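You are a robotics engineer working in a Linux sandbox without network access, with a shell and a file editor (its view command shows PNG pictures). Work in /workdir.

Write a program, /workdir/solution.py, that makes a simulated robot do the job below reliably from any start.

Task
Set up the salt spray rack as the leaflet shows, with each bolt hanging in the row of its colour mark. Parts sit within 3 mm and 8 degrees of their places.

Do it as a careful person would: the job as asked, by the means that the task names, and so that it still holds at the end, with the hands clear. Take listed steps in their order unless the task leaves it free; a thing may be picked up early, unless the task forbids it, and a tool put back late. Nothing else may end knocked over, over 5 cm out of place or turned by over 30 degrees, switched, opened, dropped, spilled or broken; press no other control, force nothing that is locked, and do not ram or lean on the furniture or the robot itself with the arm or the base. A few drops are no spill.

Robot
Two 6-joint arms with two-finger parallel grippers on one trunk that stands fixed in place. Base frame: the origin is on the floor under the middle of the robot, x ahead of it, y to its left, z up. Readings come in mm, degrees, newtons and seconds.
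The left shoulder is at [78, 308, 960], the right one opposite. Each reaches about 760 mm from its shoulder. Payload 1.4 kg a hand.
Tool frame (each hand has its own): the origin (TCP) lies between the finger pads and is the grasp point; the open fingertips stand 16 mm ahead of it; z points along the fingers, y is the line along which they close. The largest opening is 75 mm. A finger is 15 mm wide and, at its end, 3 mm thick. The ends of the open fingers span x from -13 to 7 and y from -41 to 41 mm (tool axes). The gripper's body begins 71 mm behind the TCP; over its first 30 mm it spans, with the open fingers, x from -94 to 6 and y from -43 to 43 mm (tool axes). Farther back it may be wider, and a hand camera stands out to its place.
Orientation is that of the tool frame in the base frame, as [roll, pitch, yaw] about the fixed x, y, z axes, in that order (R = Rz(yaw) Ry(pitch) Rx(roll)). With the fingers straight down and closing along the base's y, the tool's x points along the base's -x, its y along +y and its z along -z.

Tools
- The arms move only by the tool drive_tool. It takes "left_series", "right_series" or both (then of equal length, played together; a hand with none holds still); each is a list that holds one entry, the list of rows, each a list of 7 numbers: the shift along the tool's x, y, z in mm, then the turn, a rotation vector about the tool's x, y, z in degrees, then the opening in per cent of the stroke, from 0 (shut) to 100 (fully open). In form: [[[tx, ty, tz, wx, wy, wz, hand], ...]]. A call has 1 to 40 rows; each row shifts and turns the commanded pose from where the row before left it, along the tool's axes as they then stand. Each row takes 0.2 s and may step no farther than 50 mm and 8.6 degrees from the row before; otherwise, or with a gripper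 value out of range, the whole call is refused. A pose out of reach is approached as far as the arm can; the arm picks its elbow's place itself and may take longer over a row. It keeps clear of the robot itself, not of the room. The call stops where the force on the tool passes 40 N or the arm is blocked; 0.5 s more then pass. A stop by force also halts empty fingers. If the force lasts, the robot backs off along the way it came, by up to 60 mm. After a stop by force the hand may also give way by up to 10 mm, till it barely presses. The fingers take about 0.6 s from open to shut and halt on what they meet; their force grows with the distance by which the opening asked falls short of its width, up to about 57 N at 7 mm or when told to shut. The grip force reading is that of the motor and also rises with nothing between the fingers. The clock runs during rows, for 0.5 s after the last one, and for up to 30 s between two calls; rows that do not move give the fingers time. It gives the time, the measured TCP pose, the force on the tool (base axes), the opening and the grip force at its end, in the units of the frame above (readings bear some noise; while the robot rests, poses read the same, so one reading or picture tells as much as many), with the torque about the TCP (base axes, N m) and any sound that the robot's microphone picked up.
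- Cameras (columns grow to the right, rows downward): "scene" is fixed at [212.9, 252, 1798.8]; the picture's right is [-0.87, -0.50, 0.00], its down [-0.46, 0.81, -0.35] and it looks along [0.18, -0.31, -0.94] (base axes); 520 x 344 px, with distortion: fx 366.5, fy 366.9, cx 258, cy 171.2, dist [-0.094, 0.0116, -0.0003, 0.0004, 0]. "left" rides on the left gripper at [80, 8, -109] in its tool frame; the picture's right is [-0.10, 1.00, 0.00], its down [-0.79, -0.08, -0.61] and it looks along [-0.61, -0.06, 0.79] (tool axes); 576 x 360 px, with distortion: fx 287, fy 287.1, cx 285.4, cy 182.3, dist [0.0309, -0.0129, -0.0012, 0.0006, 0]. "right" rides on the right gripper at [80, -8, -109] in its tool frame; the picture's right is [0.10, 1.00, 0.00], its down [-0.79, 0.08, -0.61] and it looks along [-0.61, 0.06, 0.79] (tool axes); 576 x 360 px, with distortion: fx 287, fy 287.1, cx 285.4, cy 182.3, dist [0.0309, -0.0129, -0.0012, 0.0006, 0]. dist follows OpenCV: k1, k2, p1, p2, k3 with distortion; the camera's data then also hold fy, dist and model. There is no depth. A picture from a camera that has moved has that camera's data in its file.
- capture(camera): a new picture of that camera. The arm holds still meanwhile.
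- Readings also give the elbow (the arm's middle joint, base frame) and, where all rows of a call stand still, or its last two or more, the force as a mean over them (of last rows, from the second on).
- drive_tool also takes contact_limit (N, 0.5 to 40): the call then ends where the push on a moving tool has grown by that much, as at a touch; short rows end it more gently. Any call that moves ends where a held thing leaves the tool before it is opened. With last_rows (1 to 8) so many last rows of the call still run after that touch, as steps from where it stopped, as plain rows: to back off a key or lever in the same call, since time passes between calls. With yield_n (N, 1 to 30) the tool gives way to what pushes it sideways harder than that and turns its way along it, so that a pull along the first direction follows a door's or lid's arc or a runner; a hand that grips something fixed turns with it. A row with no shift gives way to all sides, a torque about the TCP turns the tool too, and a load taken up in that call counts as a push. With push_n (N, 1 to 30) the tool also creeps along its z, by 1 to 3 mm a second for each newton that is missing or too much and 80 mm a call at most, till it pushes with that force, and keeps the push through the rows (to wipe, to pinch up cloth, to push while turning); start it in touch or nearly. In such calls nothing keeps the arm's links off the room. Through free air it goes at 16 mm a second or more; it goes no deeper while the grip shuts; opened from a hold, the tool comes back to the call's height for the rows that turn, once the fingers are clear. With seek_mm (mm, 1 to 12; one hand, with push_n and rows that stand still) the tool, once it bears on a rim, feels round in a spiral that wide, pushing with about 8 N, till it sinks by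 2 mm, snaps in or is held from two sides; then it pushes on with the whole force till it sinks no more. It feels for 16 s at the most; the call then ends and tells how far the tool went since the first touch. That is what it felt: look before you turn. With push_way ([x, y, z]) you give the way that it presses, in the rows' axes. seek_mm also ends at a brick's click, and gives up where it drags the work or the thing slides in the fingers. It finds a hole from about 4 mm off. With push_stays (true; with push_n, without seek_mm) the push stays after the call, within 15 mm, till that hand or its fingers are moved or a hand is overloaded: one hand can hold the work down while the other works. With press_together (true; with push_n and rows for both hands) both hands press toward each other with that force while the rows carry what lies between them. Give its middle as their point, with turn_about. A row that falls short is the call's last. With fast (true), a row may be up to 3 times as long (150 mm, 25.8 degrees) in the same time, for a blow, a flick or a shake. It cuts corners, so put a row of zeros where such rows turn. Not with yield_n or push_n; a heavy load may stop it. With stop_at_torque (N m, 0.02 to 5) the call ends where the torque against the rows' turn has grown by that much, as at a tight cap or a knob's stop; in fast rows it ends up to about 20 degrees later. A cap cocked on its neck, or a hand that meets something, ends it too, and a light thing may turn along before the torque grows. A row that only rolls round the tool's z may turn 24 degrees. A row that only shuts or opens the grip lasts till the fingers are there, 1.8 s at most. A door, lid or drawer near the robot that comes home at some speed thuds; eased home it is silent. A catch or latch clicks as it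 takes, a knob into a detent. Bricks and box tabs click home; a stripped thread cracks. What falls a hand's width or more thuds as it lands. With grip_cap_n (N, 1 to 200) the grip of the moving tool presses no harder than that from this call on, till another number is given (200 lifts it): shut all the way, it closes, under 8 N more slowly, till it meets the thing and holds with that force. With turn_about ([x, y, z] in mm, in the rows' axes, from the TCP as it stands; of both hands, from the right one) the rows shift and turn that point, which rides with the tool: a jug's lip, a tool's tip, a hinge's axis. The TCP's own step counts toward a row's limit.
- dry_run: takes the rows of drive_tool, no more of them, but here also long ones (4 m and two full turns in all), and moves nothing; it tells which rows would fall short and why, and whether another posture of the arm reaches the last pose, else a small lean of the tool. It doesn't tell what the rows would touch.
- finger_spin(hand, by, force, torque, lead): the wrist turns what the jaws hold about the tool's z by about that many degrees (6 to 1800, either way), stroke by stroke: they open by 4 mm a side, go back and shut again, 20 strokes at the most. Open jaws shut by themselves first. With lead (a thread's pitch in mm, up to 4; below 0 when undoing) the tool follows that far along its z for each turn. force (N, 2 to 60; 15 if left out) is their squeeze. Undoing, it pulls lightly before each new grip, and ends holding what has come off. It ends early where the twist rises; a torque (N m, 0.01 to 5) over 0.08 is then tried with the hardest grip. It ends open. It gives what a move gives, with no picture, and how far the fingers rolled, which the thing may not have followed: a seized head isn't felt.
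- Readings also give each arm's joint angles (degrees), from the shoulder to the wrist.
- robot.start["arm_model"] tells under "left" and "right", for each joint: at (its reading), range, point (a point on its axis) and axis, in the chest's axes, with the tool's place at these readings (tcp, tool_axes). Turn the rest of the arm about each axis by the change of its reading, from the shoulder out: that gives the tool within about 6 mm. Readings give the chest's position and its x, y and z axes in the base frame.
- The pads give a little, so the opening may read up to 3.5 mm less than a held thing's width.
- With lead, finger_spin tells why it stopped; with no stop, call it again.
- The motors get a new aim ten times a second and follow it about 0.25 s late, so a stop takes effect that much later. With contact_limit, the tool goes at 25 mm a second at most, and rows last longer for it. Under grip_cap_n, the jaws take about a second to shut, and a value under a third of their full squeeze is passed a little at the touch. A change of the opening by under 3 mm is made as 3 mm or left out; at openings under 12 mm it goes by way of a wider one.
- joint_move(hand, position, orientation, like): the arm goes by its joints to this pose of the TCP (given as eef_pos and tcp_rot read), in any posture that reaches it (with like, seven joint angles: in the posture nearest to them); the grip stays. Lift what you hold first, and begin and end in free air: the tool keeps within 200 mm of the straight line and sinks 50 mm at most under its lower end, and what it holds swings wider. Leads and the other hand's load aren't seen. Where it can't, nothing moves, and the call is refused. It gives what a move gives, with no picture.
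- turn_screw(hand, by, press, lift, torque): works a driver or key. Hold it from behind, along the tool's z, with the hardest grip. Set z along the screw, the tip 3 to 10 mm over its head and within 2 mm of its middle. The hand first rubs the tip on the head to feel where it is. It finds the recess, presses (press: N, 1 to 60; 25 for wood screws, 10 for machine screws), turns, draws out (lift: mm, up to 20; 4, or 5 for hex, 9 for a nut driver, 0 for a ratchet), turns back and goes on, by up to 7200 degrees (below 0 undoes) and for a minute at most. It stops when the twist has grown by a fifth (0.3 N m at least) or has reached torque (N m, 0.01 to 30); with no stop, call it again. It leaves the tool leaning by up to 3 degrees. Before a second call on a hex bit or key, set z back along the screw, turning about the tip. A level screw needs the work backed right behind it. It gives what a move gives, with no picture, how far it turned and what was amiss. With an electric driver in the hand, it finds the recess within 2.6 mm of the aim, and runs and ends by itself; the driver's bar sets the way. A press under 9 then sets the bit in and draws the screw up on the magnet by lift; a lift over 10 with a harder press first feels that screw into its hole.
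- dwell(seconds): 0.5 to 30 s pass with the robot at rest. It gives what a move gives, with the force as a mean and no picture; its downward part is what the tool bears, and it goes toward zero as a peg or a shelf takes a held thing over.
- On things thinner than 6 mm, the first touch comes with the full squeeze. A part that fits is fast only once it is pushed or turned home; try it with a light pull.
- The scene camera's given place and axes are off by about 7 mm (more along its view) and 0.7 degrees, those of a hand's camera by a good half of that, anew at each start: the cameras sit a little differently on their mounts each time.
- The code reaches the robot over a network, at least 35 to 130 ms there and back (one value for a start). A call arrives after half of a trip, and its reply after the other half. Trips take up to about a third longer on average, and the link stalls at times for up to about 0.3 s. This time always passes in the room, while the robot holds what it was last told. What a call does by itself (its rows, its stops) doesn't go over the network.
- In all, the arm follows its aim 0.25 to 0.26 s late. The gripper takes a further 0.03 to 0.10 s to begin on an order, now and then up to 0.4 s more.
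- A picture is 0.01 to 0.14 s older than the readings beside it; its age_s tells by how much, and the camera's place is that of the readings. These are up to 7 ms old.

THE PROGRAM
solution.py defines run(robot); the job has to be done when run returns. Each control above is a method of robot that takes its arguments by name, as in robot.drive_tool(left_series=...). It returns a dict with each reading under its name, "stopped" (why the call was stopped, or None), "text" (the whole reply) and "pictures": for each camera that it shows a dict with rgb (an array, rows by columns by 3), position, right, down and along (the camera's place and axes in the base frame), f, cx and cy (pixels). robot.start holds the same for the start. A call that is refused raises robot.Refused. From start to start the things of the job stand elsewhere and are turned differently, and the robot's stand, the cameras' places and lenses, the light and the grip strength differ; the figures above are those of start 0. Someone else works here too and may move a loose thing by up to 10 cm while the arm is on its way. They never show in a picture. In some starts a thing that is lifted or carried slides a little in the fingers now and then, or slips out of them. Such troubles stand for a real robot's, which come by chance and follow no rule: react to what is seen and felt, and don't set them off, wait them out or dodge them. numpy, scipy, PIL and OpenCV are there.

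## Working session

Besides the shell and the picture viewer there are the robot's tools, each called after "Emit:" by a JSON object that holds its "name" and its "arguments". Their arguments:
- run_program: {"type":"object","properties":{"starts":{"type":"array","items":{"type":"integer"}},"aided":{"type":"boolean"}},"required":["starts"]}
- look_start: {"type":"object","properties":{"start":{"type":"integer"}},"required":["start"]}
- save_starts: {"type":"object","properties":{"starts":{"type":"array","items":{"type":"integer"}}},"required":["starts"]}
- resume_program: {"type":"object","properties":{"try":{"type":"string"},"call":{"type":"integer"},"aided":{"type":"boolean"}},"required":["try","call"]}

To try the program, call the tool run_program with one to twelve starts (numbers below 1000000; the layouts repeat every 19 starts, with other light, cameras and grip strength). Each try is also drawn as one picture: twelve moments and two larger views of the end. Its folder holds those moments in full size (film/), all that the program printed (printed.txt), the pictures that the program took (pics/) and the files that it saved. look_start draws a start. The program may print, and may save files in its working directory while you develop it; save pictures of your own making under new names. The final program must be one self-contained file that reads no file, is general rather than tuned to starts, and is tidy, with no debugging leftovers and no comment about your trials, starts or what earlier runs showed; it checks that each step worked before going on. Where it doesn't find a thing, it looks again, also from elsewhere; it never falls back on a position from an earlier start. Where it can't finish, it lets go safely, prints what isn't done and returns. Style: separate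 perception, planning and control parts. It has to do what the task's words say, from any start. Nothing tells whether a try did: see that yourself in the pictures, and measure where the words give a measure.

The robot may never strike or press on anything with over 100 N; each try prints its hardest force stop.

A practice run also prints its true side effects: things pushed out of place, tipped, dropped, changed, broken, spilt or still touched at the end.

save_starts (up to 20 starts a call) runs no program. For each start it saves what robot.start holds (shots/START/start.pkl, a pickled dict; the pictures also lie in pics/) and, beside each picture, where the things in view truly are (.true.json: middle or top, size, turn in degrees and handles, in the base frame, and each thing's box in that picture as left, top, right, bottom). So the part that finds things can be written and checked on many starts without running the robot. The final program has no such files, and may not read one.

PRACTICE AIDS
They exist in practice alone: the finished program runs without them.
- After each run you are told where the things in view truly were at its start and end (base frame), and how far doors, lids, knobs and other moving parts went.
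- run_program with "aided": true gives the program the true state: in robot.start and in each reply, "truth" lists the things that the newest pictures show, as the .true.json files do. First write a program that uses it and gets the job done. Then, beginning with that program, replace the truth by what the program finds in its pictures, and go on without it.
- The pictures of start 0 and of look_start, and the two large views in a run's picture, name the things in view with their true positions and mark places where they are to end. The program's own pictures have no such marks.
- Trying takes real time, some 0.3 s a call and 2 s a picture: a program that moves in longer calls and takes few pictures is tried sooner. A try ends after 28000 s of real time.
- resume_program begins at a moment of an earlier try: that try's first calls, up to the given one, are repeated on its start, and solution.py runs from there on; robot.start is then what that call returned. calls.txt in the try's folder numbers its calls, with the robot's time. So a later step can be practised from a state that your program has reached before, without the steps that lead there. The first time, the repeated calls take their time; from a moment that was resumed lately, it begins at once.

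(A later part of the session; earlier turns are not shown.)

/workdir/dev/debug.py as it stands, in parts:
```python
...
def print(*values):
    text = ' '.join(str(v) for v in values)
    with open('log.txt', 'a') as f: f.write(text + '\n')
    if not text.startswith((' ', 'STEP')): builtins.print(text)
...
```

```bash
cd /workdir/runs; awk '/STEP the funnel/{f=1} f' 017_start102/log.txt | grep -E "STEP|hop|grip|arrive|refit funnel|found|^[a-z]|look" | cut -c1-150 | head -50; echo; sed -n 378,440p 016_start110/log.txt | grep -E "STEP|hop|grip|arrive|refit tube|found|^[a-z]" | cut -c1-150; echo; for r in 016_start*; do echo $r $(awk '/^STEP/{if(n>2)printf "%s:%d ", s, n; s=$3; n=0} /seen/{n++}' $r/log.txt) "| arrive>6:" $(grep arrive $r/log.txt | tr -d '[]' | awk '{d=sqrt($2^2+$3^2+$4^2); n++; if(d>6)m++} END{print m"/"n}'); done
```

```text
STEP the funnel (28.0, -98.0, 830.5) try 1
  hop 1.5 take 0.1 direct 1.5 arm -1 width 56 at 43.0 tilt 10 skew 0 goal
    look 105 r t 1586.1 0.66 327 [-0.15 -0.24 -0.12 -0.07  0.04  0.03]
    arrive [ 0.64  0.45 -2.35  0.53  0.14 -0.58]
    refit funnel 0.91 64 [ 0.22 -0.08  0.09 -0.03  0.01  0.01]
    at grip [-1.68  0.05 31.92] [ 0.46  0.04 -0.37]
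    at grip [-3.25 -0.15 45.45] [ 0.23  0.13 -0.27]
    at grip [-5.43 -0.28 57.34] [ 0.2   0.32 -0.17]
    at grip [-7.83 -0.35 64.82] [ 0.01  0.31 -0.27]
    at grip [-9.82 -0.43 72.26] [ 0.11  0.31 -0.27]
    at grip [-11.42  -0.48  75.42] [ 0.11  0.4  -0.27]
the funnel: the fingers missed the funnel
STEP the funnel (28.0, -98.0, 830.5) try 2
    look 106 r t 1614.2 0.69 556 [-0.18 -0.59 -0.15 -0.17  0.04  0.  ]
    look 107 r t 1616.8 0.75 444 [-0.23  0.12  0.05  0.06  0.09 -0.08]
    look 108 r t 1619.6 0.66 577 [ 0.16 -0.05  0.11  0.   -0.11 -0.03]
    look 109 r t 1623.2 0.66 397 [-0.1  -0.02  0.23 -0.03 -0.03 -0.09]
    look 110 r t 1625.9 0.65 1020 [-0.66 -0.04 -0.23 -0.05  0.14 -0.1 ]
    refit funnel 0.72 396 [-0.15  0.02  0.19  0.13 -0.17  0.47]
  found funnel None [ 227.85 -338.2   768.43] [ 0. -0.  1.]
STEP the funnel (28.0, -98.0, 830.5) try 3
  hop 2.9 take 2.7 direct 2.9 arm -1 width 56 at 43.0 tilt 0 skew 0 goal
    look 111 r t 1629.8 0.69 706 [-0.75 -0.25 -0.02 -0.05  0.11 -0.02]
    arrive [ -7.15  13.48 -39.04  -4.94   2.01  -5.98]
    look 112 r t 1631.0 0.69 706 [-0.14 -0.01  0.05 -0.01  0.03  0.01]
    arrive [ -7.12  13.58 -38.58  -4.94   2.07  -6.  ]
    look 113 r t 1632.2 0.7 706 [ 0.03 -0.01  0.05 -0.01 -0.04 -0.  ]
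    refit funnel 0.79 49 [ 0.12 -0.08  0.02 -0.04  0.06  0.01]
    at grip [ 6.67 13.25 76.75] [-4.97 -2.   -6.  ]
    at grip [ 2.36 11.86 90.08] [-5.1  -2.3  -6.32]
    at grip [ -0.3    9.42 104.1 ] [-5.73 -2.48 -6.54]
    at grip [ -0.92   6.23 110.15] [-5.81 -2.66 -6.55]
    at grip [ -0.94   2.58 115.35] [-5.67 -2.44 -6.74]
    at grip [  2.74  31.17 226.49] [ -9.69  -4.52 -12.15]
the funnel: the fingers missed the funnel
STEP the funnel (28.0, -98.0, 830.5) try 4
    look 114 r t 1664.5 0.7 730 [-0.17  0.1   0.29  0.06 -0.01 -0.09]
    look 115 r t 1666.6 0.65 479 [-0.13  0.33 -0.51  0.06  0.04 -0.04]
    look 116 r t 1670.0 0.62 555 [-0.31 -0.36  0.13 -0.03  0.05 -0.03]
    look 117 r t 1672.2 0.73 410 [-0.13 -0.13  0.07 -0.05  0.05 -0.08]
    look 118 r t 1674.5 0.69 529 [-0.42 -0.44 -0.35 -0.12  0.04  0.11]
    refit funnel 0.68 350 [-0.55  0.05  0.07 -0.01  0.39 -0.03]
  found funnel None [ 227.64 -338.2   768.53] [ 0.01 -0.    1.  ]
STEP the funnel (28.0, -98.0, 830.5) try 5
  hop 3.9 take 2.0 direct 3.9 arm -1 width 56 at 43.0 tilt 21 skew 0 goal
    look 119 r t 1678.4 0.63 295 [-0.26  0.19 -0.22  0.01  0.05 -0.  ]
    arrive [ 0.34 -2.25 -0.68 -0.43  0.34  0.2 ]
    refit funnel 0.91 83 [ 0.24  0.13  0.03 -0.02  0.06  0.01]
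    at grip [-0.36  0.1  -0.37] [-0.13  0.18  0.1 ]
    gripped 54.1 13.9

  hop 1.1 take 0.9 direct 1.1 arm -1 width 32 at 67.0 tilt 5 skew 0 goal
    arrive [-0.48 -0.22  0.47  0.31  0.2  -0.03]
    refit tube 0.32 96 [ 0.2  -0.19 -0.03  0.3   0.44  0.  ]
the collector tube: the tube is not where it was
STEP the collector tube (28.0, -98.0, 757.0) try 2
    refit tube 0.76 319 [ 0.17 -0.66  1.22 -0.16  0.   -0.03]
  found tube None [ 207.88 -123.55  783.72] [0. 0. 1.]
STEP the collector tube (28.0, -98.0, 757.0) try 3
  hop 3.0 take 2.9 direct 3.0 arm -1 width 32 at 67.0 tilt 5 skew 0 goal
    arrive [ 28.33  74.18 -59.78   4.02  -1.39 -63.6 ]
    arrive [ 26.93  72.79 -58.86   3.86  -1.34 -61.57]
    refit tube 0.58 90 [-0.11 -0.17 -0.06  0.22 -0.02 -0.  ]
    at grip [-19.51  64.55  98.9 ] [ -3.22   0.79 -60.2 ]
    at grip [ -9.92  97.27 136.77] [ -6.14   0.97 -88.68]
    at grip [-26.94  64.7  106.45] [ -4.18   0.36 -65.45]
    at grip [-27.43  83.66 122.4 ] [ -5.52   0.86 -80.8 ]
    at grip [-32.81  64.17  97.05] [ -4.81   0.7  -71.24]
    at grip [-29.2   86.7  105.69] [ -5.01   0.94 -83.92]
the collector tube: the fingers missed the tube
STEP the collector tube (28.0, -98.0, 757.0) try 4
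    refit tube 0.76 393 [ 0.23  0.53 -0.64 -0.06  0.1   0.07]
  found tube None [ 208.06 -123.31  783.02] [0. 0. 1.]
STEP the collector tube (28.0, -98.0, 757.0) try 5
  hop 4.0 take 3.2 direct 4.0 arm -1 width 32 at 72.0 tilt 0 skew 0 goal
    arrive [ 2.23  1.3  -0.89  0.43 -0.03 -0.2 ]
    refit tube 0.53 91 [ 0.12 -0.23 -0.05 -0.28  0.   -0.02]
    at grip [-0.5  -0.41 -0.25] [ 0.1   0.21 -0.05]
    gripped 31.1 16.4

016_start102 yellow:16 | arrive>6: /12
016_start106 | arrive>6: /17
016_start109 post:4 black:19 | arrive>6: 2/18
016_start110 | arrive>6: 2/20
016_start111 | arrive>6: 1/18
016_start113 | arrive>6: 3/19
016_start97 collector:6 | arrive>6: 2/18
016_start99 black:4 | arrive>6: /15
```

```bash
cd /workdir; grep -nE " (158[3-9]|159[0-2])\.[0-9]" runs/017_start102/calls.txt | cut -c1-120 | head; cat > solution.py <<'EOF'
import numpy as np
def brief(r):
    t=r['text']; print('   keys',[k for k in r if not k.startswith(('left','right'))]); print('   ',r.get('right_eef_pos'),r.get('right_tcp_rot'),r.get('stopped')); print('    TEXT',' | '.join(l for l in t.split('\n') if not l.startswith(('left_','right_','chest')))[:700])
def run(robot):
    print(robot.start['right_eef_pos'],robot.start['right_tcp_rot'])
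    fwd=[[0,0,6,0,0,0,92]]*7
    print('dry'); brief(robot.dry_run(right_series=[fwd]))
    print('dry back'); brief(robot.dry_run(right_series=[[[0,0,-6,0,0,0,92]]*3]))
    print('go'); brief(robot.drive_tool(right_series=[fwd]))
    print('still'); brief(robot.drive_tool(right_series=[[[0,0,0,0,0,0,92]]*2]))
    print('back 20'); brief(robot.drive_tool(right_series=[[[0,0,-10,0,0,0,92]]*2+[[0,0,0,0,0,0,92]]]))
    print('back 20'); brief(robot.drive_tool(right_series=[[[0,0,-10,0,0,0,92]]*2+[[0,0,0,0,0,0,92]]]))
    print('fwd 80 back 80'); brief(robot.drive_tool(right_series=[[[0,0,10,0,0,0,92]]*8+[[0,0,-10,0,0,0,92]]*8+[[0,0,0,0,0,0,92]]]))
EOF
```

```text
745:745 1586.1 s drive_tool
746:746 1586.2 s capture
747:747 1587.5 s drive_tool
748:748 1588.5 s drive_tool
749:749 1590.3 s drive_tool
```

```bash
cd /workdir && cat solution.py | head -80 && ls runs | tail -30 && wc -l src/*.py
```

```text
import numpy as np
def brief(r):
    t=r['text']; print('   keys',[k for k in r if not k.startswith(('left','right'))]); print('   ',r.get('right_eef_pos'),r.get('right_tcp_rot'),r.get('stopped')); print('    TEXT',' | '.join(l for l in t.split('\n') if not l.startswith(('left_','right_','chest')))[:700])
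def run(robot):
    print(robot.start['right_eef_pos'],robot.start['right_tcp_rot'])
    fwd=[[0,0,6,0,0,0,92]]*7
    print('dry'); brief(robot.dry_run(right_series=[fwd]))
    print('dry back'); brief(robot.dry_run(right_series=[[[0,0,-6,0,0,0,92]]*3]))
    print('go'); brief(robot.drive_tool(right_series=[fwd]))
    print('still'); brief(robot.drive_tool(right_series=[[[0,0,0,0,0,0,92]]*2]))
    print('back 20'); brief(robot.drive_tool(right_series=[[[0,0,-10,0,0,0,92]]*2+[[0,0,0,0,0,0,92]]]))
    print('back 20'); brief(robot.drive_tool(right_series=[[[0,0,-10,0,0,0,92]]*2+[[0,0,0,0,0,0,92]]]))
    print('fwd 80 back 80'); brief(robot.drive_tool(right_series=[[[0,0,10,0,0,0,92]]*8+[[0,0,-10,0,0,0,92]]*8+[[0,0,0,0,0,0,92]]]))
012_start7
013_start0
013_start11
013_start14
013_start16
013_start3
013_start7
014_start101
014_start105
014_start107
014_start108
014_start98
014_start99
015_start100
015_start103
015_start104
015_start110
015_start112
015_start113
015_start96
015_start97
016_start102
016_start106
016_start109
016_start110
016_start111
016_start113
016_start97
016_start99
017_start102
   245 src/a_geometry.py
   133 src/b_hand.py
   176 src/b_models.py
   182 src/c_vision.py
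   214 src/d_world.py
   267 src/e_detect.py
   140 src/e_scene.py
    74 src/f_plan.py
   229 src/f_task.py
   107 src/g_arm.py
   255 src/h_worker.py
   195 src/i_job.py
  2217 total
```

```bash
cd /workdir && cat src/g_arm.py src/b_hand.py
```

```text
# ======================================================================================
# Control: one arm
# ======================================================================================

class Arm:
    """Drives one arm by joint readings, with its joints' friction and sag allowed for."""

    def __init__(self, robot, name):
        self.robot, self.name = robot, name
        self.side = 1 if name == 'left' else -1
        self.kinematics = Kinematics(self.side)
        self.tracker = HandTracker(self.kinematics)
        self.lean, self.order = np.zeros(6), FULL_OPENING
        self._read(robot.start)
        self.command = self.joints

    def _read(self, reply):
        self.reply = reply  # DEBUG
        turn = Rotation.from_euler('xyz', reply[self.name + '_tcp_rot'], degrees=True).as_matrix()
        self.reading = Pose(turn, reply[self.name + '_eef_pos'])
        self.joints = self.kinematics.inverse(self.reading)
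        if np.isnan(self.joints).any():
            self.joints = np.delete(reply[self.name + '_joint angles'], 2)
        self.opening = reply[self.name + '_opening']
        self.tracker.follow(self.joints, self.lean)

    @property
    def pose(self):
        """The true pose of the tool."""
        return self.tracker.pose()

    def play(self, commands, opening=None, **options):
        """Sends joint commands as rows, one after the other."""
        if opening is not None:
            self.order = float(np.clip(opening, 0, FULL_OPENING))
        rows, last = [], self.kinematics.forward(self.command)
        for command in commands:
            twist = last.twist_to(self.kinematics.forward(command))
            count = 1 + int(max(norm(twist[:3]) / 48, norm(twist[3:]) / 8.3))
            for _ in range(count):
                rows.append([float(v) for v in (*(twist.reshape(2, 3) @ last.R / count).ravel(),
                                                self.order / FULL_OPENING * 100)])
                last = last.moved(twist / count)
        for first in range(0, len(rows), 40):
            reply = self.robot.drive_tool(**{self.name + '_series': [rows[first:first + 40]]}, **options)
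            self._read(reply)
            if reply['stopped']:
                self.command = self.joints
                raise Trouble(f"a move was stopped: {reply['stopped']}")
        self.command = commands[-1]

    def friction(self, joints):
        """How far each joint trails its command; the shoulder trails more the farther out the hand is."""
        reach = norm((self.kinematics.forward(joints).p - self.kinematics.foot)[:2])
        return vec(.3, .3 + reach / 600, .5, .55, .5, .4)

    def trace(self, path, opening=None, free=True):
        """Follows joint readings row by row, leading each joint by its friction.

        Where the path ends in free air, what it falls short by is allowed for in the next moves."""
        commands, at, driven = [], self.joints, np.zeros(6)
        for goal in path:
            moving = abs(goal - at) > .08
            driven, at = np.where(moving, np.sign(goal - at), driven), np.where(moving, goal, at)
            commands.append(goal + driven * self.friction(goal))
        self.lean = np.where(driven, driven, self.lean)
        self.play(commands + commands[-1:], opening)
        miss = norm(self.reading.p - self.kinematics.forward(path[-1]).p)
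        log_trace(self, path, driven, free)  # DEBUG
        if free:
            self.command = self.command + (self.joints - path[-1]) * max(.5, 1 - 4 / max(miss, 1))

    def travel(self, waypoints, opening, speed=36.):
        """Follows straight joint lines at an eased pace (speed in mm a row)."""
        dense = np.vstack([joint_line(a, b, .5) for a, b in zip(waypoints, waypoints[1:])])
        tool = self.kinematics.forward(dense)
        turning = np.maximum(angle(tool.axis[1:], tool.axis[:-1]), angle(tool.R[1:, :, 0], tool.R[:-1, :, 0]))
        length = np.append(0, np.cumsum(np.maximum(norm(np.diff(tool.p, axis=0)), 5 * turning) + 1e-6))
        count = 2 + int(length[-1] / speed)
        pace = np.minimum(1, np.minimum(np.arange(count) + 1, count - np.arange(count)) / 2.5)
        marks = np.cumsum(pace) / pace.sum() * length[-1]
        self.trace(np.column_stack([np.interp(marks, length, column) for column in dense.T]), opening)

    def slide(self, poses, step=10., free=True):
        """Moves the tool along straight lines through true poses (step in mm a row)."""
        path = []
        for start, goal in zip([self.pose, *poses], poses):
            twist = start.twist_to(goal)
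            shares = np.linspace(0, 1, 2 + int(max(norm(twist[:3]), 4 * norm(twist[3:])) / step))[1:]
            path += [self.tracker.readings(start.moved(share * twist)) for share in shares]
        if not np.isfinite(path).all():
            raise Trouble('a place is out of reach')
        self.trace(path, free=free)

    def reach(self, goal, step=10., within=3.):
        """Slides to a pose in free air, and again till it is there."""
        for _ in range(4):
            self.slide([goal], step)
            print('    reach', self.pose.twist_to(goal))  # DEBUG
            if norm(self.pose.p - goal.p) < within:
                break

    def grip(self, opening, force=200):
        """Opens or shuts the fingers, pressing with that force at the most."""
        self.play([self.command] * 2, opening, grip_cap_n=force)


# ======================================================================================
# The robot's build
# ======================================================================================

FINGER_TIP = 15.5
FULL_OPENING = 75.
UPPER_ARM, FOREARM, FOREARM_DROP, WRIST, HAND, HAND_ASIDE = 264., 245., 60., 74., 166.3, 44.


def finger_back(z):
    return -7.5 - .84 * (FINGER_TIP - z)


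def finger_section(z, opening):
    """Corners of a finger's cross section at z (tool frame): front outer, front inner, back inner, back outer."""
    outer = opening / 2 + np.interp(-z, [-FINGER_TIP, 11.1, 52.8], [2.6, 7.3, 24.5])
    inner = opening / 2 + .037 * (FINGER_TIP - z)
    return np.array([(5.8, outer, z), (5.8, inner, z), (finger_back(z), inner, z), (finger_back(z), outer, z)])


def hand_shape(opening):
    """The fingers and the body of a gripper, in its tool frame."""
    shape = Shape(2.5)
    for side in (-1, 1):
        tip, neck, heel, root = (finger_section(z, opening) * [1, side, 1] for z in (FINGER_TIP, -11.1, -52.8, -66))
        for lower, upper in ((tip, neck), (neck, heel), (heel, root)):
            shape.solid(np.vstack([lower, upper]))
        shape.line(tip[0], neck[0]).line(neck[0], heel[0]).line(tip[2], heel[2]).line(tip[0], tip[1])
    half = max(opening / 2 + 25, 43)
    return shape.solid([(x, y, z) for x in (-94, 6) for y in (-half, half) for z in (-62, -100)])


def probe_groups():
    """Points on the shut left hand, in groups by the gap that they should keep, and how they move as it opens."""
    def finger(levels):
        return np.vstack([np.linspace(section[a], section[b], 2 + int(norm(section[a] - section[b]) / 12))
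                          for section in (finger_section(z, 0) for z in levels) for a, b in ((0, 3), (1, 2))])

    def group(jaw, fixed=np.zeros((0, 3))):
        shifts = np.repeat([(0, .5, 0), (0, -.5, 0), (0, 0, 0)], [len(jaw), len(jaw), len(fixed)], axis=0)
        return np.vstack([jaw, jaw * [1, -1, 1], fixed]), shifts

    rails = np.linspace((-94, 25, -62), (6, 25, -62), 7)
    body = [(x, y, -62) for x in np.linspace(-94, 6, 7) for y in np.linspace(-43, 43, 5)]
    body += [(x, y, z) for x in (-94, 6) for y in np.linspace(-43, 43, 5) for z in (-80, -100)]
    motor = np.vstack([circle(32, z, 8, -HAND_ASIDE) for z in (-120, -150, -180)])
    cube = np.array([(x, y, z) for x in (-14, 0, 14) for y in (-14, 0, 14) for z in (-26, 1)])
    camera = cube @ rot([0, -37.6, 0]).T + (80, 8, -109)
    stick = np.linspace((0, 4, -114), (70, 8, -114), 5)
    return [group(finger((FINGER_TIP, 10, 4))), group(finger((-3, -11, -20, -30, -41, -53))),
            group(rails, np.vstack([body, motor, camera, stick]))]


def hand_probes(opening, side, groups=(0, 1, 2)):
    """Points for clearance checks (tool frame) at an opening or at each of many: fingertips, fingers, the rest."""
    points, shifts = (np.vstack([PROBES[group][k] for group in groups]) * [1, side, 1] for k in range(2))
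    return points + np.multiply.outer(opening, shifts)


PROBES = probe_groups()
PLATFORM = Shape().box(-70, 162.5, -441, 441, 815, 859)
JOINT_LOW = vec(-148, -88, 2, -88, 2, -118)
JOINT_HIGH = vec(173, 118, 175, 88, 178, 118)
FINGERS_DOWN = np.diag([-1., 1., -1.])


def tool_turn(heading, tilt=0., bank=0.):
    """Tool orientation: fingers down, banked sideways, tilted ahead, turned to a heading."""
    angles = np.stack(np.broadcast_arrays(bank, -np.asarray(tilt), heading), -1)
    turns = Rotation.from_euler('xyz', angles.reshape(-1, 3), degrees=True).as_matrix()
    return turns.reshape(angles.shape + (3,)) @ FINGERS_DOWN


class Kinematics:
    """Closed-form kinematics of one arm; side is 1 for the left and -1 for the right."""

    def __init__(self, side):
        self.side = side
        self.foot = vec(60, 300 * side, 960)

    def links(self, joints):
        """The tool's pose, and the places of the elbow and the wrist."""
        q = np.radians(np.moveaxis(np.asarray(joints, float), -1, 0))[..., None]
        out = np.cos(q[0]) * vec(1, 0, 0) - self.side * np.sin(q[0]) * vec(0, 1, 0)
        rise = np.pi / 2 - q[1] - q[2]
        elbow = self.foot + out * (20 + UPPER_ARM * np.sin(q[1])) + UP * UPPER_ARM * np.cos(q[1])
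        wrist = (elbow + out * (FOREARM * np.cos(rise) - FOREARM_DROP * np.sin(rise))
                 + UP * (FOREARM * np.sin(rise) + FOREARM_DROP * np.cos(rise)))
        pitch, swing = np.pi / 2 - q[3] + rise, self.side * (q[4] - np.pi / 2)
        down = np.sin(pitch) * out - np.cos(pitch) * UP
        z = np.cos(swing) * down + np.sin(swing) * np.cross(UP, out)
        back = -np.cos(pitch) * out - np.sin(pitch) * UP
        x = np.cos(q[5]) * back - self.side * np.sin(q[5]) * np.cross(z, back)
        tool = Pose(np.stack([x, np.cross(z, x), z], -1), wrist + WRIST * down + HAND * z + HAND_ASIDE * x)
        return tool, elbow, wrist

    def forward(self, joints):
        return self.links(joints)[0]

    def inverse(self, tool):
        """Joint angles for a pose (or a batch); NaN where it is out of reach."""
        x, z = tool.R[..., 0], tool.R[..., 2]
        centre = tool.p - HAND_ASIDE * x - HAND * z - self.foot
        out = unit(centre * [1, 1, 0])
        swing = np.arcsin(np.clip((z * np.cross(UP, out)).sum(-1), -1, 1))
        pitch = np.arctan2((z * out).sum(-1), -z[..., 2])
        u = norm(centre[..., :2]) - WRIST * np.sin(pitch) - 20
        v = centre[..., 2] + WRIST * np.cos(pitch)
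        span = np.hypot(u, v)
        with np.errstate(invalid='ignore'):
            lift = np.arctan2(v, u) + np.arccos(
                (span ** 2 + UPPER_ARM ** 2 - FOREARM ** 2 - FOREARM_DROP ** 2) / (2 * span * UPPER_ARM))
        rise = (np.arctan2(v - UPPER_ARM * np.sin(lift), u - UPPER_ARM * np.cos(lift))
                - np.arctan2(FOREARM_DROP, FOREARM))
        back = -np.cos(pitch)[..., None] * out - np.sin(pitch)[..., None] * UP
        roll = np.arctan2((x * np.cross(z, back)).sum(-1), (x * back).sum(-1))
        return np.degrees(np.stack([
            -self.side * np.arctan2(out[..., 1], out[..., 0]), np.pi / 2 - lift, lift - rise,
            np.pi / 2 - pitch + rise, np.pi / 2 + self.side * swing, -self.side * roll], -1))

    def jacobian(self, joints):
        """Twist of the tool for a degree of each joint."""
        here, there = self.forward(joints), self.forward(joints + .01 * np.eye(6))
        return np.hstack([there.p - here.p, turn_of(there.R @ here.R.T)]).T / .01

    @staticmethod
    def slack(joints):
        """Degrees to the nearest joint limit or to a stretched elbow; negative beyond."""
        low = np.maximum(JOINT_LOW, [-100, -40, 22, -88, 25, -118])
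        high = np.minimum(JOINT_HIGH, [100, 118, 160, 88, 155, 118])
        return np.nan_to_num(np.minimum(joints - low, high - joints).min(-1), nan=-99)
```

Emit:
{"name": "resume_program", "arguments": {"try": "017_start102", "call": 745}}

```text
start 102: the program ran to its end; ended at 1594 s after 7 calls; force stops 0; side effects: none; picture: runs/018_start102/film.png
truly, at the start (base frame, mm): plated sample nut middle [308.0, -172.0, 759.0], turned -109.0 degrees; plated sample nut middle [489.0, -124.0, 759.0], turned 59.0 degrees; rack post middle [280.0, 365.0, 792.0], turned -90.0 degrees; rack post middle [280.0, 313.0, 792.0], turned -90.0 degrees; rack post middle [280.0, 261.0, 792.0], turned -90.0 degrees; rack post middle [280.0, 209.0, 792.0], turned -90.0 degrees; rack deck middle [410.0, 290.0, 775.0], turned -90.0 degrees; zinc sample bolt middle [369.0, -343.0, 782.0], turned -16.0 degrees; zinc sample bolt middle [548.0, -241.0, 750.0], turned 40.0 degrees; yellow sample bolt middle [189.0, -163.0, 770.0], turned 135.0 degrees; yellow sample bolt middle [240.0, -423.0, 770.0], turned -123.0 degrees; black sample bolt middle [337.0, -240.0, 782.0], turned -87.0 degrees; black sample bolt middle [338.0, -417.0, 770.0], turned 128.0 degrees; fog collector tube middle [513.0, -321.0, 782.0], turned 42.0 degrees; fog collector funnel middle [203.0, -312.0, 764.0], turned -15.0 degrees; salt spray rack base middle [360.0, 15.0, 770.0], turned -90.0 degrees
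truly, at the end (base frame, mm): plated sample nut middle [325.0, -59.0, 775.0], turned -90.0 degrees; plated sample nut middle [325.0, -104.0, 775.0], turned -30.0 degrees; rack post middle [405.0, -14.0, 796.0], turned -147.0 degrees; rack post middle [405.0, 136.0, 796.0], turned -122.0 degrees; rack post middle [317.0, -13.0, 796.0], turned -121.0 degrees; rack post middle [317.0, 136.0, 796.0], turned -103.0 degrees; rack deck middle [361.0, 61.0, 839.0], turned -90.0 degrees; zinc sample bolt middle [395.0, 106.0, 812.0], turned 31.0 degrees; zinc sample bolt middle [327.0, 107.0, 812.0], turned 90.0 degrees; yellow sample bolt middle [328.0, 61.0, 812.0], turned -151.0 degrees; yellow sample bolt middle [395.0, 61.0, 812.0], turned -91.0 degrees; black sample bolt middle [327.0, 16.0, 812.0], turned -29.0 degrees; black sample bolt middle [395.0, 15.0, 812.0], turned -149.0 degrees; fog collector tube middle [388.0, -83.0, 799.0], turned 75.0 degrees; fog collector funnel middle [203.0, -312.0, 764.0], turned -15.0 degrees; orange cloth middle [479.0, -482.0, 761.0], its own corners [[546.0, -455.0, 757.0], [526.0, -567.0, 762.0], [533.0, -511.0, 792.0], [442.0, -396.0, 741.0]], 22% lying open
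[208.2, -314.6, 832.3] [-178.9, -9.4, 177.3]
dry
   keys ['stopped', 'text', 'every row is in reach', 'pictures']
    None None None
    TEXT every row is in reach
dry back
   keys ['stopped', 'text', 'every row is in reach', 'pictures']
    None None None
    TEXT every row is in reach
go
   keys ['stopped', 'text', 'time_s', 'chest position', 'chest axes', 'pictures']
    [206.5, -315.6, 818.9] [-179.0, -9.4, 177.1] None
    TEXT time_s: 1587.5 | right hand out of reach, approached as far as the arm can: row 3 (row 3: the arm would meet the robot's body; short by 5.0 mm and 0.0 degrees) | right joints allow a turn about the tool's z of: [50.0, -60.0]
still
   keys ['stopped', 'text', 'time_s', 'chest position', 'chest axes', 'pictures']
    [206.4, -315.6, 818.9] [-179.0, -9.5, 177.1] None
    TEXT time_s: 1588.5 | right joints allow a turn about the tool's z of: [50.0, -60.0]
back 20
   keys ['stopped', 'text', 'time_s', 'chest position', 'chest axes', 'pictures']
    [206.0, -315.4, 833.0] [-179.0, -10.1, 177.1] None
    TEXT time_s: 1589.7 | right joints allow a turn about the tool's z of: [90.0, -100.0]
back 20
   keys ['stopped', 'text', 'time_s', 'chest position', 'chest axes', 'pictures']
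    [209.7, -315.5, 851.9] [-179.0, -10.2, 177.1] None
    TEXT time_s: 1590.9 | right joints allow a turn about the tool's z of: [130.0, -120.0]
fwd 80 back 80
   keys ['stopped', 'text', 'time_s', 'chest position', 'chest axes', 'pictures']
    [200.7, -315.4, 800.5] [-179.0, -10.1, 177.1] None
    TEXT time_s: 1593.7 | right hand out of reach, approached as far as the arm can: row 11 (row 11: the arm would meet the robot's body; short by 5.0 mm and 0.0 degrees) | right joints allow a turn about the tool's z of: [40.0, -50.0]
```

```bash
cd /workdir && cat src/h_worker.py src/i_job.py
```

```text
# ======================================================================================
# Control: one hand at work
# ======================================================================================

RESTING = information((1, 1, .25), (1, 1, 2))
SETTLED = information(.45, .7)
STEADY = information(.12, .2)


class Worker:
    """An arm with its camera: looks, takes and sets down.

    held: the part in the hand, posed in the tool frame; origin: the site from which it was taken;
    width: the opening at which it was gripped; traced: how well it last showed in that pose."""

    def __init__(self, robot, name, world):
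        self.robot, self.world = robot, world
        self.arm = Arm(robot, name)
        self.tracker = self.arm.tracker
        self.camera = HandCamera(self.tracker)
        self.held = self.origin = None
        self.width = self.traced = 0.
        self.rng = np.random.default_rng(1)

    def picture(self):
        reply = self.robot.capture(camera=self.arm.name)
        self.truth = reply.get('truth')  # DEBUG
        return reply['pictures'][self.arm.name]

    def carried(self):
        """The held part as a body in the room, in a list."""
        return [Part(self.held.kind, self.arm.pose @ self.held.pose, self.held.finish)] if self.held else []

    def calibrate(self):
        shots = []
        for opening in (FULL_OPENING, 40, 0):
            self.arm.grip(opening)
            shots.append((self.picture(), self.arm.opening))
        self.camera.calibrate(shots, self.arm.reading)

    def look(self):
        """A view with its true pose; view.placed tells whether landmarks were seen in it."""
        before = self.arm.pose  # DEBUG
        landmarks = self.world.landmarks()
        view, view.placed = self.camera.locate(self.picture(), self.arm.opening, landmarks,
                                               self.world.others(*landmarks) + self.carried())
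        self.world.platform.pose = self.tracker.ends()[0]
        note('look', self, view, round(view.fit.share, 2), round(view.fit.visible), before.twist_to(self.arm.pose))  # DEBUG
        return view

    def go(self, joints, opening=None):
        """Travels to joint readings by a clear route."""
        if self.arm.kinematics.slack(joints) < 0:
            raise Trouble('a place is out of reach')
        opening = self.arm.order if opening is None else opening
        widest = max(self.arm.opening, opening)
        load = self.held.pose(self.held.kind.skin[::4]) if self.held else None
        relief = self.world.relief()
        route = plan_route(relief, self.tracker, self.arm.joints, joints, widest, load)
        if route is None and self.arm.pose.p[2] < CEILING + 30:
            self.arm.slide([self.arm.pose.shifted(40 * UP)])
            route = plan_route(relief, self.tracker, self.arm.joints, joints, widest, load)
        if route is None:
            raise Trouble('there is no clear route')
        self.arm.travel(route, opening)

    def arrive(self, pose, opening):
        """Travels to a pose and gives a view from there; goes on and looks again while that shows the hand off it."""
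        self.go(self.tracker.readings(pose), opening)
        view = self.look()
        for _ in range(2):
            print('    arrive', self.arm.pose.twist_to(pose))  # DEBUG
            if norm(self.arm.pose.p - pose.p) > 6:
                self.arm.slide([pose], 6)
                view = self.look()
            else: break  # DEBUG
        return view

    def park(self):
        """Takes the hand up and out to its side, clear of the work and of the other arm, facing the rack."""
        joints = self.arm.kinematics.inverse(Pose(tool_turn(-35 * self.arm.side), (250, 470 * self.arm.side, 1010)))
        if abs(self.arm.joints - joints).max() > 5:
            self.go(joints)

    def survey(self, targets, limit, near=330.):
        """Views of the targets from several sides."""
        views = []
        for joints in plan_views(self.world, self.tracker, self.camera.sample, targets, limit, self.rng, near):
            try:
                self.go(joints, 0)
            except Trouble:
                continue
            views.append(self.look())
        return [view for view in views if view.placed]

    def has_dropped(self):
        return self.arm.opening < self.width - 5.5

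    def inspect(self, belief, rests_at=None):
        """Looks, and finds how the held part sits in the fingers; gives the view and whether the part has slid.

        rests_at is the height of the part's middle where something is felt to bear it."""
        if self.has_dropped():
            raise Trouble(f'the {self.held.kind.name} has slipped out')
        view = self.look()
        self.held.pose = rolled(self.held, self.arm.opening)
        if rests_at is not None:
            part = self.carried()[0]
            self.held.pose = self.arm.pose.inv() @ part.pose.shifted(np.clip(.7 * (rests_at - part.middle[2]), -2, 2) * UP)
        self.held.pose, self.traced, slid = fit_held(self.held, view, self.camera.mount, belief,
                                                     self.world.fixtures + self.world.others(), self.traced)
        check_held(self)  # DEBUG
        return view, slid

    def pick(self, hop):
        """Takes a part and lifts it clear."""
        world, arm, part = self.world, self.arm, hop.part
        relief, planned = world.relief(part), part.pose @ hop.take
        opening = roomy_opening(relief, planned, hop.opening, arm.side)
        view = self.arrive(planned.shifted(-STAND_OFF * planned.axis), opening)
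        if not world.refit(part, [view]) and not part.studied:
            world.lose(part)
            raise Trouble(f'the {part.kind.name} is not where it was')
        if (norm(planned.twist_to(part.pose @ hop.take).reshape(2, 3)) > (5, 10)).any():
            raise Trouble(f'the {part.kind.name} has moved')
        if not self.grasp(part.pose @ hop.take, hop.width, part.kind.force):
            arm.grip(opening)
            self.withdraw()
            world.lose(part)
            raise Trouble(f'the fingers missed the {part.kind.name}')
        world.parts.remove(part)
        self.held = Part(part.kind, squeezed(part.kind, arm.pose.inv() @ part.pose, hop.hold, arm.opening), part.finish)
        self.width, self.traced = arm.opening, 0.
        self.origin = Site(FLOOR, part.pose, max(way_out(relief, part) - 16, 0))
        self.inspect(RESTING, part.middle[2])
        arm.reach(arm.pose.shifted((self.origin.depth + 18) * UP), 8, 6)

    def grasp(self, tool, width, force):
        """Comes along the open fingers to the tool's pose and shuts them; True if they hold something that wide."""
        arm, lead = self.arm, np.zeros(3)
        arm.slide([tool.shifted(-22 * tool.axis)], 6)
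        for attempt in range(6):
            arm.slide([tool.shifted(lead - 14 * tool.axis), tool.shifted(lead)], 4, free=False)
            miss = tool.p - arm.pose.p
            print('    at grip', miss @ tool.R, turn_of(tool.R.T @ arm.pose.R))  # DEBUG
            if (abs(miss @ tool.R) < vec(2.4, 2.4, 2) + .4 * attempt).all():
                arm.grip(0, force)
                print('    gripped', arm.opening, arm.reply[arm.name + '_finger_force'])  # DEBUG
                return width - 6 < arm.opening < width + 4
            lead += np.clip(.7 * miss, -4, 4)
        return False

    def withdraw(self):
        self.arm.slide([self.arm.pose.shifted(-STAND_OFF * self.arm.pose.axis)], 8)

    def put(self, site):
        """Sets the held part down at a site, lets go and draws back."""
        world, arm = self.world, self.arm
        relief = world.relief()
        self.inspect(SETTLED)
        for _ in range(3):
            cost, spin = plan_put(relief, self.tracker, self.held, arm.opening, site)
            if cost >= CROWDED:
                raise Trouble(f'the hand does not fit where the {self.held.kind.name} is to go')
            above = (site.pose @ spin).shifted((site.depth + 24) * UP) @ self.held.pose.inv()
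            self.go(self.tracker.readings(above))
            arm.slide([above.shifted(-14 * UP)], 4)
            view, slid = self.inspect(STEADY)
            if not slid:
                break
        carrier = Body(site.carrier.shape, site.carrier.pose)
        if site.depth and site.carrier is not FLOOR:
            world.refit(carrier, [view], (1, 1, .3), (.05, .05, .3), self.carried())
        self.insert(carrier.pose @ site.local @ spin, site)
        self.release(site)

    def height_over(self, seat):
        """How far the held part still has to sink to a seat."""
        skin = self.held.kind.skin
        return ((self.arm.pose @ self.held.pose)(skin) - seat(skin))[:, 2].mean()

    def lower(self, aim, seat, start, floor):
        """Lowers the held part over its aim, from a height over the seat toward the floor, a little at a time.
        Gives the height at which it came to rest."""
        heights, height = [start + 9, max(start - 8, floor - 1)], np.inf
        for _ in range(12):
            self.arm.slide([aim.shifted(rise * UP) @ self.held.pose.inv() for rise in heights], 3.5, free=False)
            before, height = height, self.height_over(seat)
            print('    lower', round(heights[-1], 1), seat.twist_to(self.arm.pose @ self.held.pose), self.arm.reply[self.arm.name + '_wrist_force'])  # DEBUG
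            if height < floor + 1.5 or before - height < 1.2 and (height - heights[-1] > 10 or height < floor + 4):
                break
            heights = [min(max(height - 13, floor - 1), heights[-1] - 4)]
        return height

    def insert(self, seat, site):
        """Brings the held part down to a seat, or as far as the fingers have room. Where it meets the rim of
        its hole or its pin, it is checked for a slide, lifted, aimed anew and lowered again, in widening circles."""
        floor = release_height(self.world.relief(), seat @ self.held.pose.inv(), self.arm.opening, self.arm.side)
        lead = np.zeros(6)
        print('    hover', round(floor, 1), seat.twist_to(self.arm.pose @ self.held.pose))  # DEBUG
        for attempt in range(16 if site.depth else 2):
            trial = np.append(circle(np.clip(.35 * (attempt - 2), 0, 2.5), 0, 1, phase=137 * attempt), np.zeros(3))
            height = self.lower(seat.moved(lead + trial), seat, site.depth, floor)
            if height < floor + max(4, site.depth / 5) + (attempt > 3) * site.slide / 2 + 3 * (not site.depth):
                return
            self.traced = 1. if attempt else self.traced
            if 1.5 < abs(height - site.depth) < 13:
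                self.inspect(RESTING, seat(self.held.kind.middle)[2] + site.depth)
            else:
                self.inspect(STEADY)
            error = seat.twist_to(self.arm.pose @ self.held.pose) - trial
            print('      seen', attempt, error + trial)  # DEBUG
            lead -= np.clip(error * vec(.6, .6, 0, .3, .3, .5), -3, 3)
        if self.world.missing():
            self.world.hints.append(seat(self.held.kind.middle))
        raise Trouble(f'the {self.held.kind.name} does not go into its place')

    def release(self, site):
        """Lets go, draws back along the fingers and checks that the part stands at the site."""
        world, arm = self.world, self.arm
        part = Part(self.held.kind, site.lands or site.pose, self.held.finish)
        arm.grip(roomy_opening(world.relief(), arm.pose, arm.opening + RELEASE_PLAY + 2, arm.side))
        self.held = None
        world.parts.append(part)
        self.withdraw()
        if not world.refit(part, [self.look()], (1.5, 1.5, 1) if site.depth else (4, 4, 1), (1.5, 1.5, 6)):
            world.lose(part)
            raise Trouble(f'the {part.kind.name} does not show where it was set down')
        print('    placed', site.error(part))  # DEBUG
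        if part.kind is POST and site.carrier is world.base and (site.error(part) < (2, 3)).all():
            part.pose, part.snug = site.pose, True

    def recover(self):
        """After trouble: sets down what the hand still holds, or notes where it has left the hand."""
        world, arm, tried = self.world, self.arm, []
        while self.held:
            arm.play([arm.command] * 4)
            part, relief, foot = self.carried()[0], world.relief(), arm.kinematics.foot
            options = [(5, self.origin)] + stations(world, relief, part, foot) + drop_places(world, relief, part, foot)
            options = [(price + plan_put(relief, self.tracker, self.held, arm.opening, site)[0], site)
                       for price, site in options if all(norm(site.pose.p - other.pose.p) > 1 for other in tried)]
            cost, site = min(options, key=lambda option: option[0], default=(CROWDED, None))
            if self.has_dropped() or cost >= CROWDED or len(tried) > 3:
                arm.grip(arm.opening + RELEASE_PLAY)
                self.held = None
                world.hints.append(part.middle)
                return
            tried.append(site)
            try:
                arm.reach(arm.pose.shifted(way_out(relief, part) * UP), 8, 6)
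                self.put(site)
            except Trouble as trouble:
                print(trouble)


# ======================================================================================
# The job
# ======================================================================================

class Step:
    """One part of the rack: its kind and finish, and where it belongs in the base's frame."""

    def __init__(self, name, kind, place, depth, slide=0., finish=None, rests_on=None):
        self.name, self.kind, self.place, self.depth, self.slide = name, kind, place, depth, slide
        self.finish, self.rests_on = finish, rests_on
        self.tries = self.failures = 0

    def suits(self, part):
        return part.kind is self.kind and part.finish == self.finish

    def nominal(self, world):
        return Site(world.base, Pose(None, self.place), self.depth, self.slide)

    def part(self, world):
        """The part that sits in this step's place, if any; the margin for its turn shrinks as tries run out."""
        limits = (2.8, 4.5 if self.tries < 5 else 6.5)
        return next((part for part in world.parts
                     if self.suits(part) and (self.nominal(world).error(part) < limits).all()), None)

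    def site(self, world):
        """The place, tied to the part that carries it."""
        site, carrier = self.nominal(world), self.rests_on and self.rests_on.part(world)
        if carrier is None:
            return site
        seat = self.rests_on.nominal(world).pose
        spins = carrier.pose @ carrier.kind.alike
        carrier.pose = spins[norm(turn_of(spins.R @ seat.R.T)).argmin()]
        return Site(carrier, seat.inv() @ site.pose, self.depth, self.slide)


def leaflet_steps(rows):
    """The steps in the leaflet's order; rows tells the row that is marked for each finish."""
    deck = Step('the deck', DECK, (0, DECK_Y, DECK_Z), 10)
    tube = Step('the collector tube', TUBE, (*SOCKET, BASE_Z - 11), 11)
    return [*(Step('a nut', NUT, (x, y, BASE_Z), 20, 6) for x, y in PINS),
            *(Step('a post', POST, (x, y, BASE_Z - 10), 10) for x, y in POST_HOLES), deck,
            *(Step(f'a {finish} bolt', BOLT, (x, DECK_Y + rows[finish], DECK_Z - 42.3), 50, 8, finish, deck)
              for finish in FINISHES for x in (34, -34)),
            tube, Step('the funnel', FUNNEL, (*SOCKET, 830.5), 11, rests_on=tube)]


class Job:
    """Finds the things, and brings them to their places one after the other."""

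    TRIES = 14

    def __init__(self, robot, board):
        self.world = World(board)
        self.workers = [Worker(robot, name, self.world) for name in ('left', 'right')]
        self.steps = []
        self.rng = np.random.default_rng(2)

    def take_turn(self, worker):
        """Gives the work place to one arm."""
        for other in self.workers:
            if other is not worker:
                other.park()
        return worker

    def survey(self, worker, area, limit, near=330.):
        """Views of an area (x0, x1, y0, y1 in the board's frame)."""
        targets = self.world.board(grid(*area, 0, 30).reshape(-1, 3))
        targets[:, 2] = np.clip(15 - self.world.relief().gap(targets), 775, 850)
        return self.take_turn(worker).survey(targets, limit, near)

    def berths(self):
        """Parts, posed in all the holes and seats in which one may have come to sit."""
        seats = [(kind, (*hole, BOARD_Z)) for kind in (BOLT, POST) for hole in BLOCK_HOLES]
        seats += [(POST, (*seat, BOARD_Z + 2)) for seat in POST_SEATS]
        seats += [(DECK, DECK_SEAT), (TUBE, (*TUBE_SEAT, BOARD_Z)), (FUNNEL, (*FUNNEL_SEAT, BOARD_Z))]
        return ([Part(step.kind, step.site(self.world).pose) for step in self.steps]
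                + [Part(kind, self.world.board @ Pose(None, place)) for kind, place in seats])

    def digest(self, views, hints):
        """Checks the known parts against the views and looks for the missing ones; keeps so many new hints."""
        world = self.world
        roofed = any(step.kind is DECK and step.part(world) for step in self.steps)
        world.audit(views, [part for part in world.parts if not (roofed and part.kind is POST)])
        doubts = world.discover(views, self.berths(), thorough=bool(self.steps))
        world.hints = world.hints + doubts[:hints] if world.missing() else []

    def look_around(self):
        left, right = self.workers
        for worker in self.workers:
            worker.park()
            worker.calibrate()
        views, rows = [], None
        for _ in range(3):
            views += self.survey(left, (-100, 160, -100, 380), 4) + self.survey(right, (-190, 190, -520, -40), 8)
            self.digest(views, 2)
            rows = self.world.read_marks(views)
            if rows and self.world.leaflet:
                break
        if not rows:
            raise Trouble('the colour marks do not show')
        self.steps = leaflet_steps(rows)

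    def search(self):
        """Looks closely at the first hint or, if there is none, all over the table."""
        left, right = self.workers
        if self.world.hints:
            x, y, _ = self.world.board.inv()(self.world.hints.pop(0))
            self.digest(self.survey(left if y > 60 else right, (x - 105, x + 105, y - 105, y + 105), 5, 260), 0)
        else:
            self.digest(self.survey(left, (-220, 200, -40, 560), 6) + self.survey(right, (-220, 200, -580, 40), 10), 2)

    def plan(self, step, parts, loose):
        """The next carry for a step: of a loose part that is in its place, else of one of these parts,
        else, if none can be gripped, of a loose neighbour."""
        def whim(count):
            return self.rng.uniform(0, min(4 * step.failures, 12), count)

        trackers, site = [worker.tracker for worker in self.workers], step.site(self.world)
        blockers = [part for part in loose if site.is_blocked(step.kind, part)]
        strays = [part for part in blockers if part not in parts or len(blockers) > 1]
        parts = [part for part in parts if part in blockers] or parts
        neighbours = [other for other in loose if other.kind is not DECK
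                      and any(0 < norm(other.middle - part.middle) < 90 for part in parts)]
        for choice, goal in ((strays, None), (parts, site), (neighbours, None)):
            hops = [hop for hop in (plan_hop(self.world, trackers, part, goal, whim) for part in choice) if hop]
            if hops:
                return min(hops, key=lambda hop: hop.cost)
        raise Trouble(f'there is no way to grip {step.name}')

    def work_on(self, step):
        """One search or one carry toward getting a step done."""
        world = self.world
        placed = [other.part(world) for other in self.steps]
        loose = [part for part in world.parts if part not in placed]
        parts = [part for part in loose if step.suits(part)]
        if world.hints or not parts:
            return self.search()
        hop = self.plan(step, parts, loose)
        worker = self.take_turn(next(worker for worker in self.workers if worker.tracker is hop.tracker))
        try:
            worker.pick(hop)
            worker.put(hop.site)
        finally:
            worker.recover()

    def undone(self):
        return [step for step in self.steps if step.part(self.world) is None]

    def build(self):
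        """Works on the first step that is not done, till all are."""
        while self.undone():
            step = self.undone()[0]
            step.tries += 1
            if step.tries > self.TRIES:
                raise Trouble(f'too many tries for {step.name}')
            print('STEP', step.name, step.place, 'try', step.tries)  # DEBUG
            if step.failures > 6: raise Trouble('debug cap')  # DEBUG
            try:
                self.work_on(step)
            except Trouble as trouble:
                print(f'{step.name}: {trouble}')
                step.failures += 1

    def run(self):
        try:
            self.look_around()
            for _ in range(3):
                self.build()
                self.digest(self.survey(self.workers[1], (-60, 60, -130, 130), 4, 240), 0)
                if not self.undone():
                    break
        except Trouble as trouble:
            print('Giving up:', trouble)
        for worker in self.workers:
            try:
                worker.park()
            except Trouble as trouble:
                print(f'The {worker.arm.name} hand is not parked: {trouble}')
        for step in self.undone():
            print('Not done:', step.name)
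        print('The rack is set up.' if self.steps and not self.undone() else 'The rack is not finished.')


def run(robot):
    """Finds the board, in the scene's picture or else in the hands' pictures, and does the job."""
    remember_truth(robot)  # DEBUG
    board = None
    for camera in ('scene', 'scene', 'right', 'left'):
        board = board or find_board(View(robot.capture(camera=camera)['pictures'][camera]))
    if board is None:
        print('The rack is not begun: its board does not show.')
    else:
        Job(robot, board).run()
```

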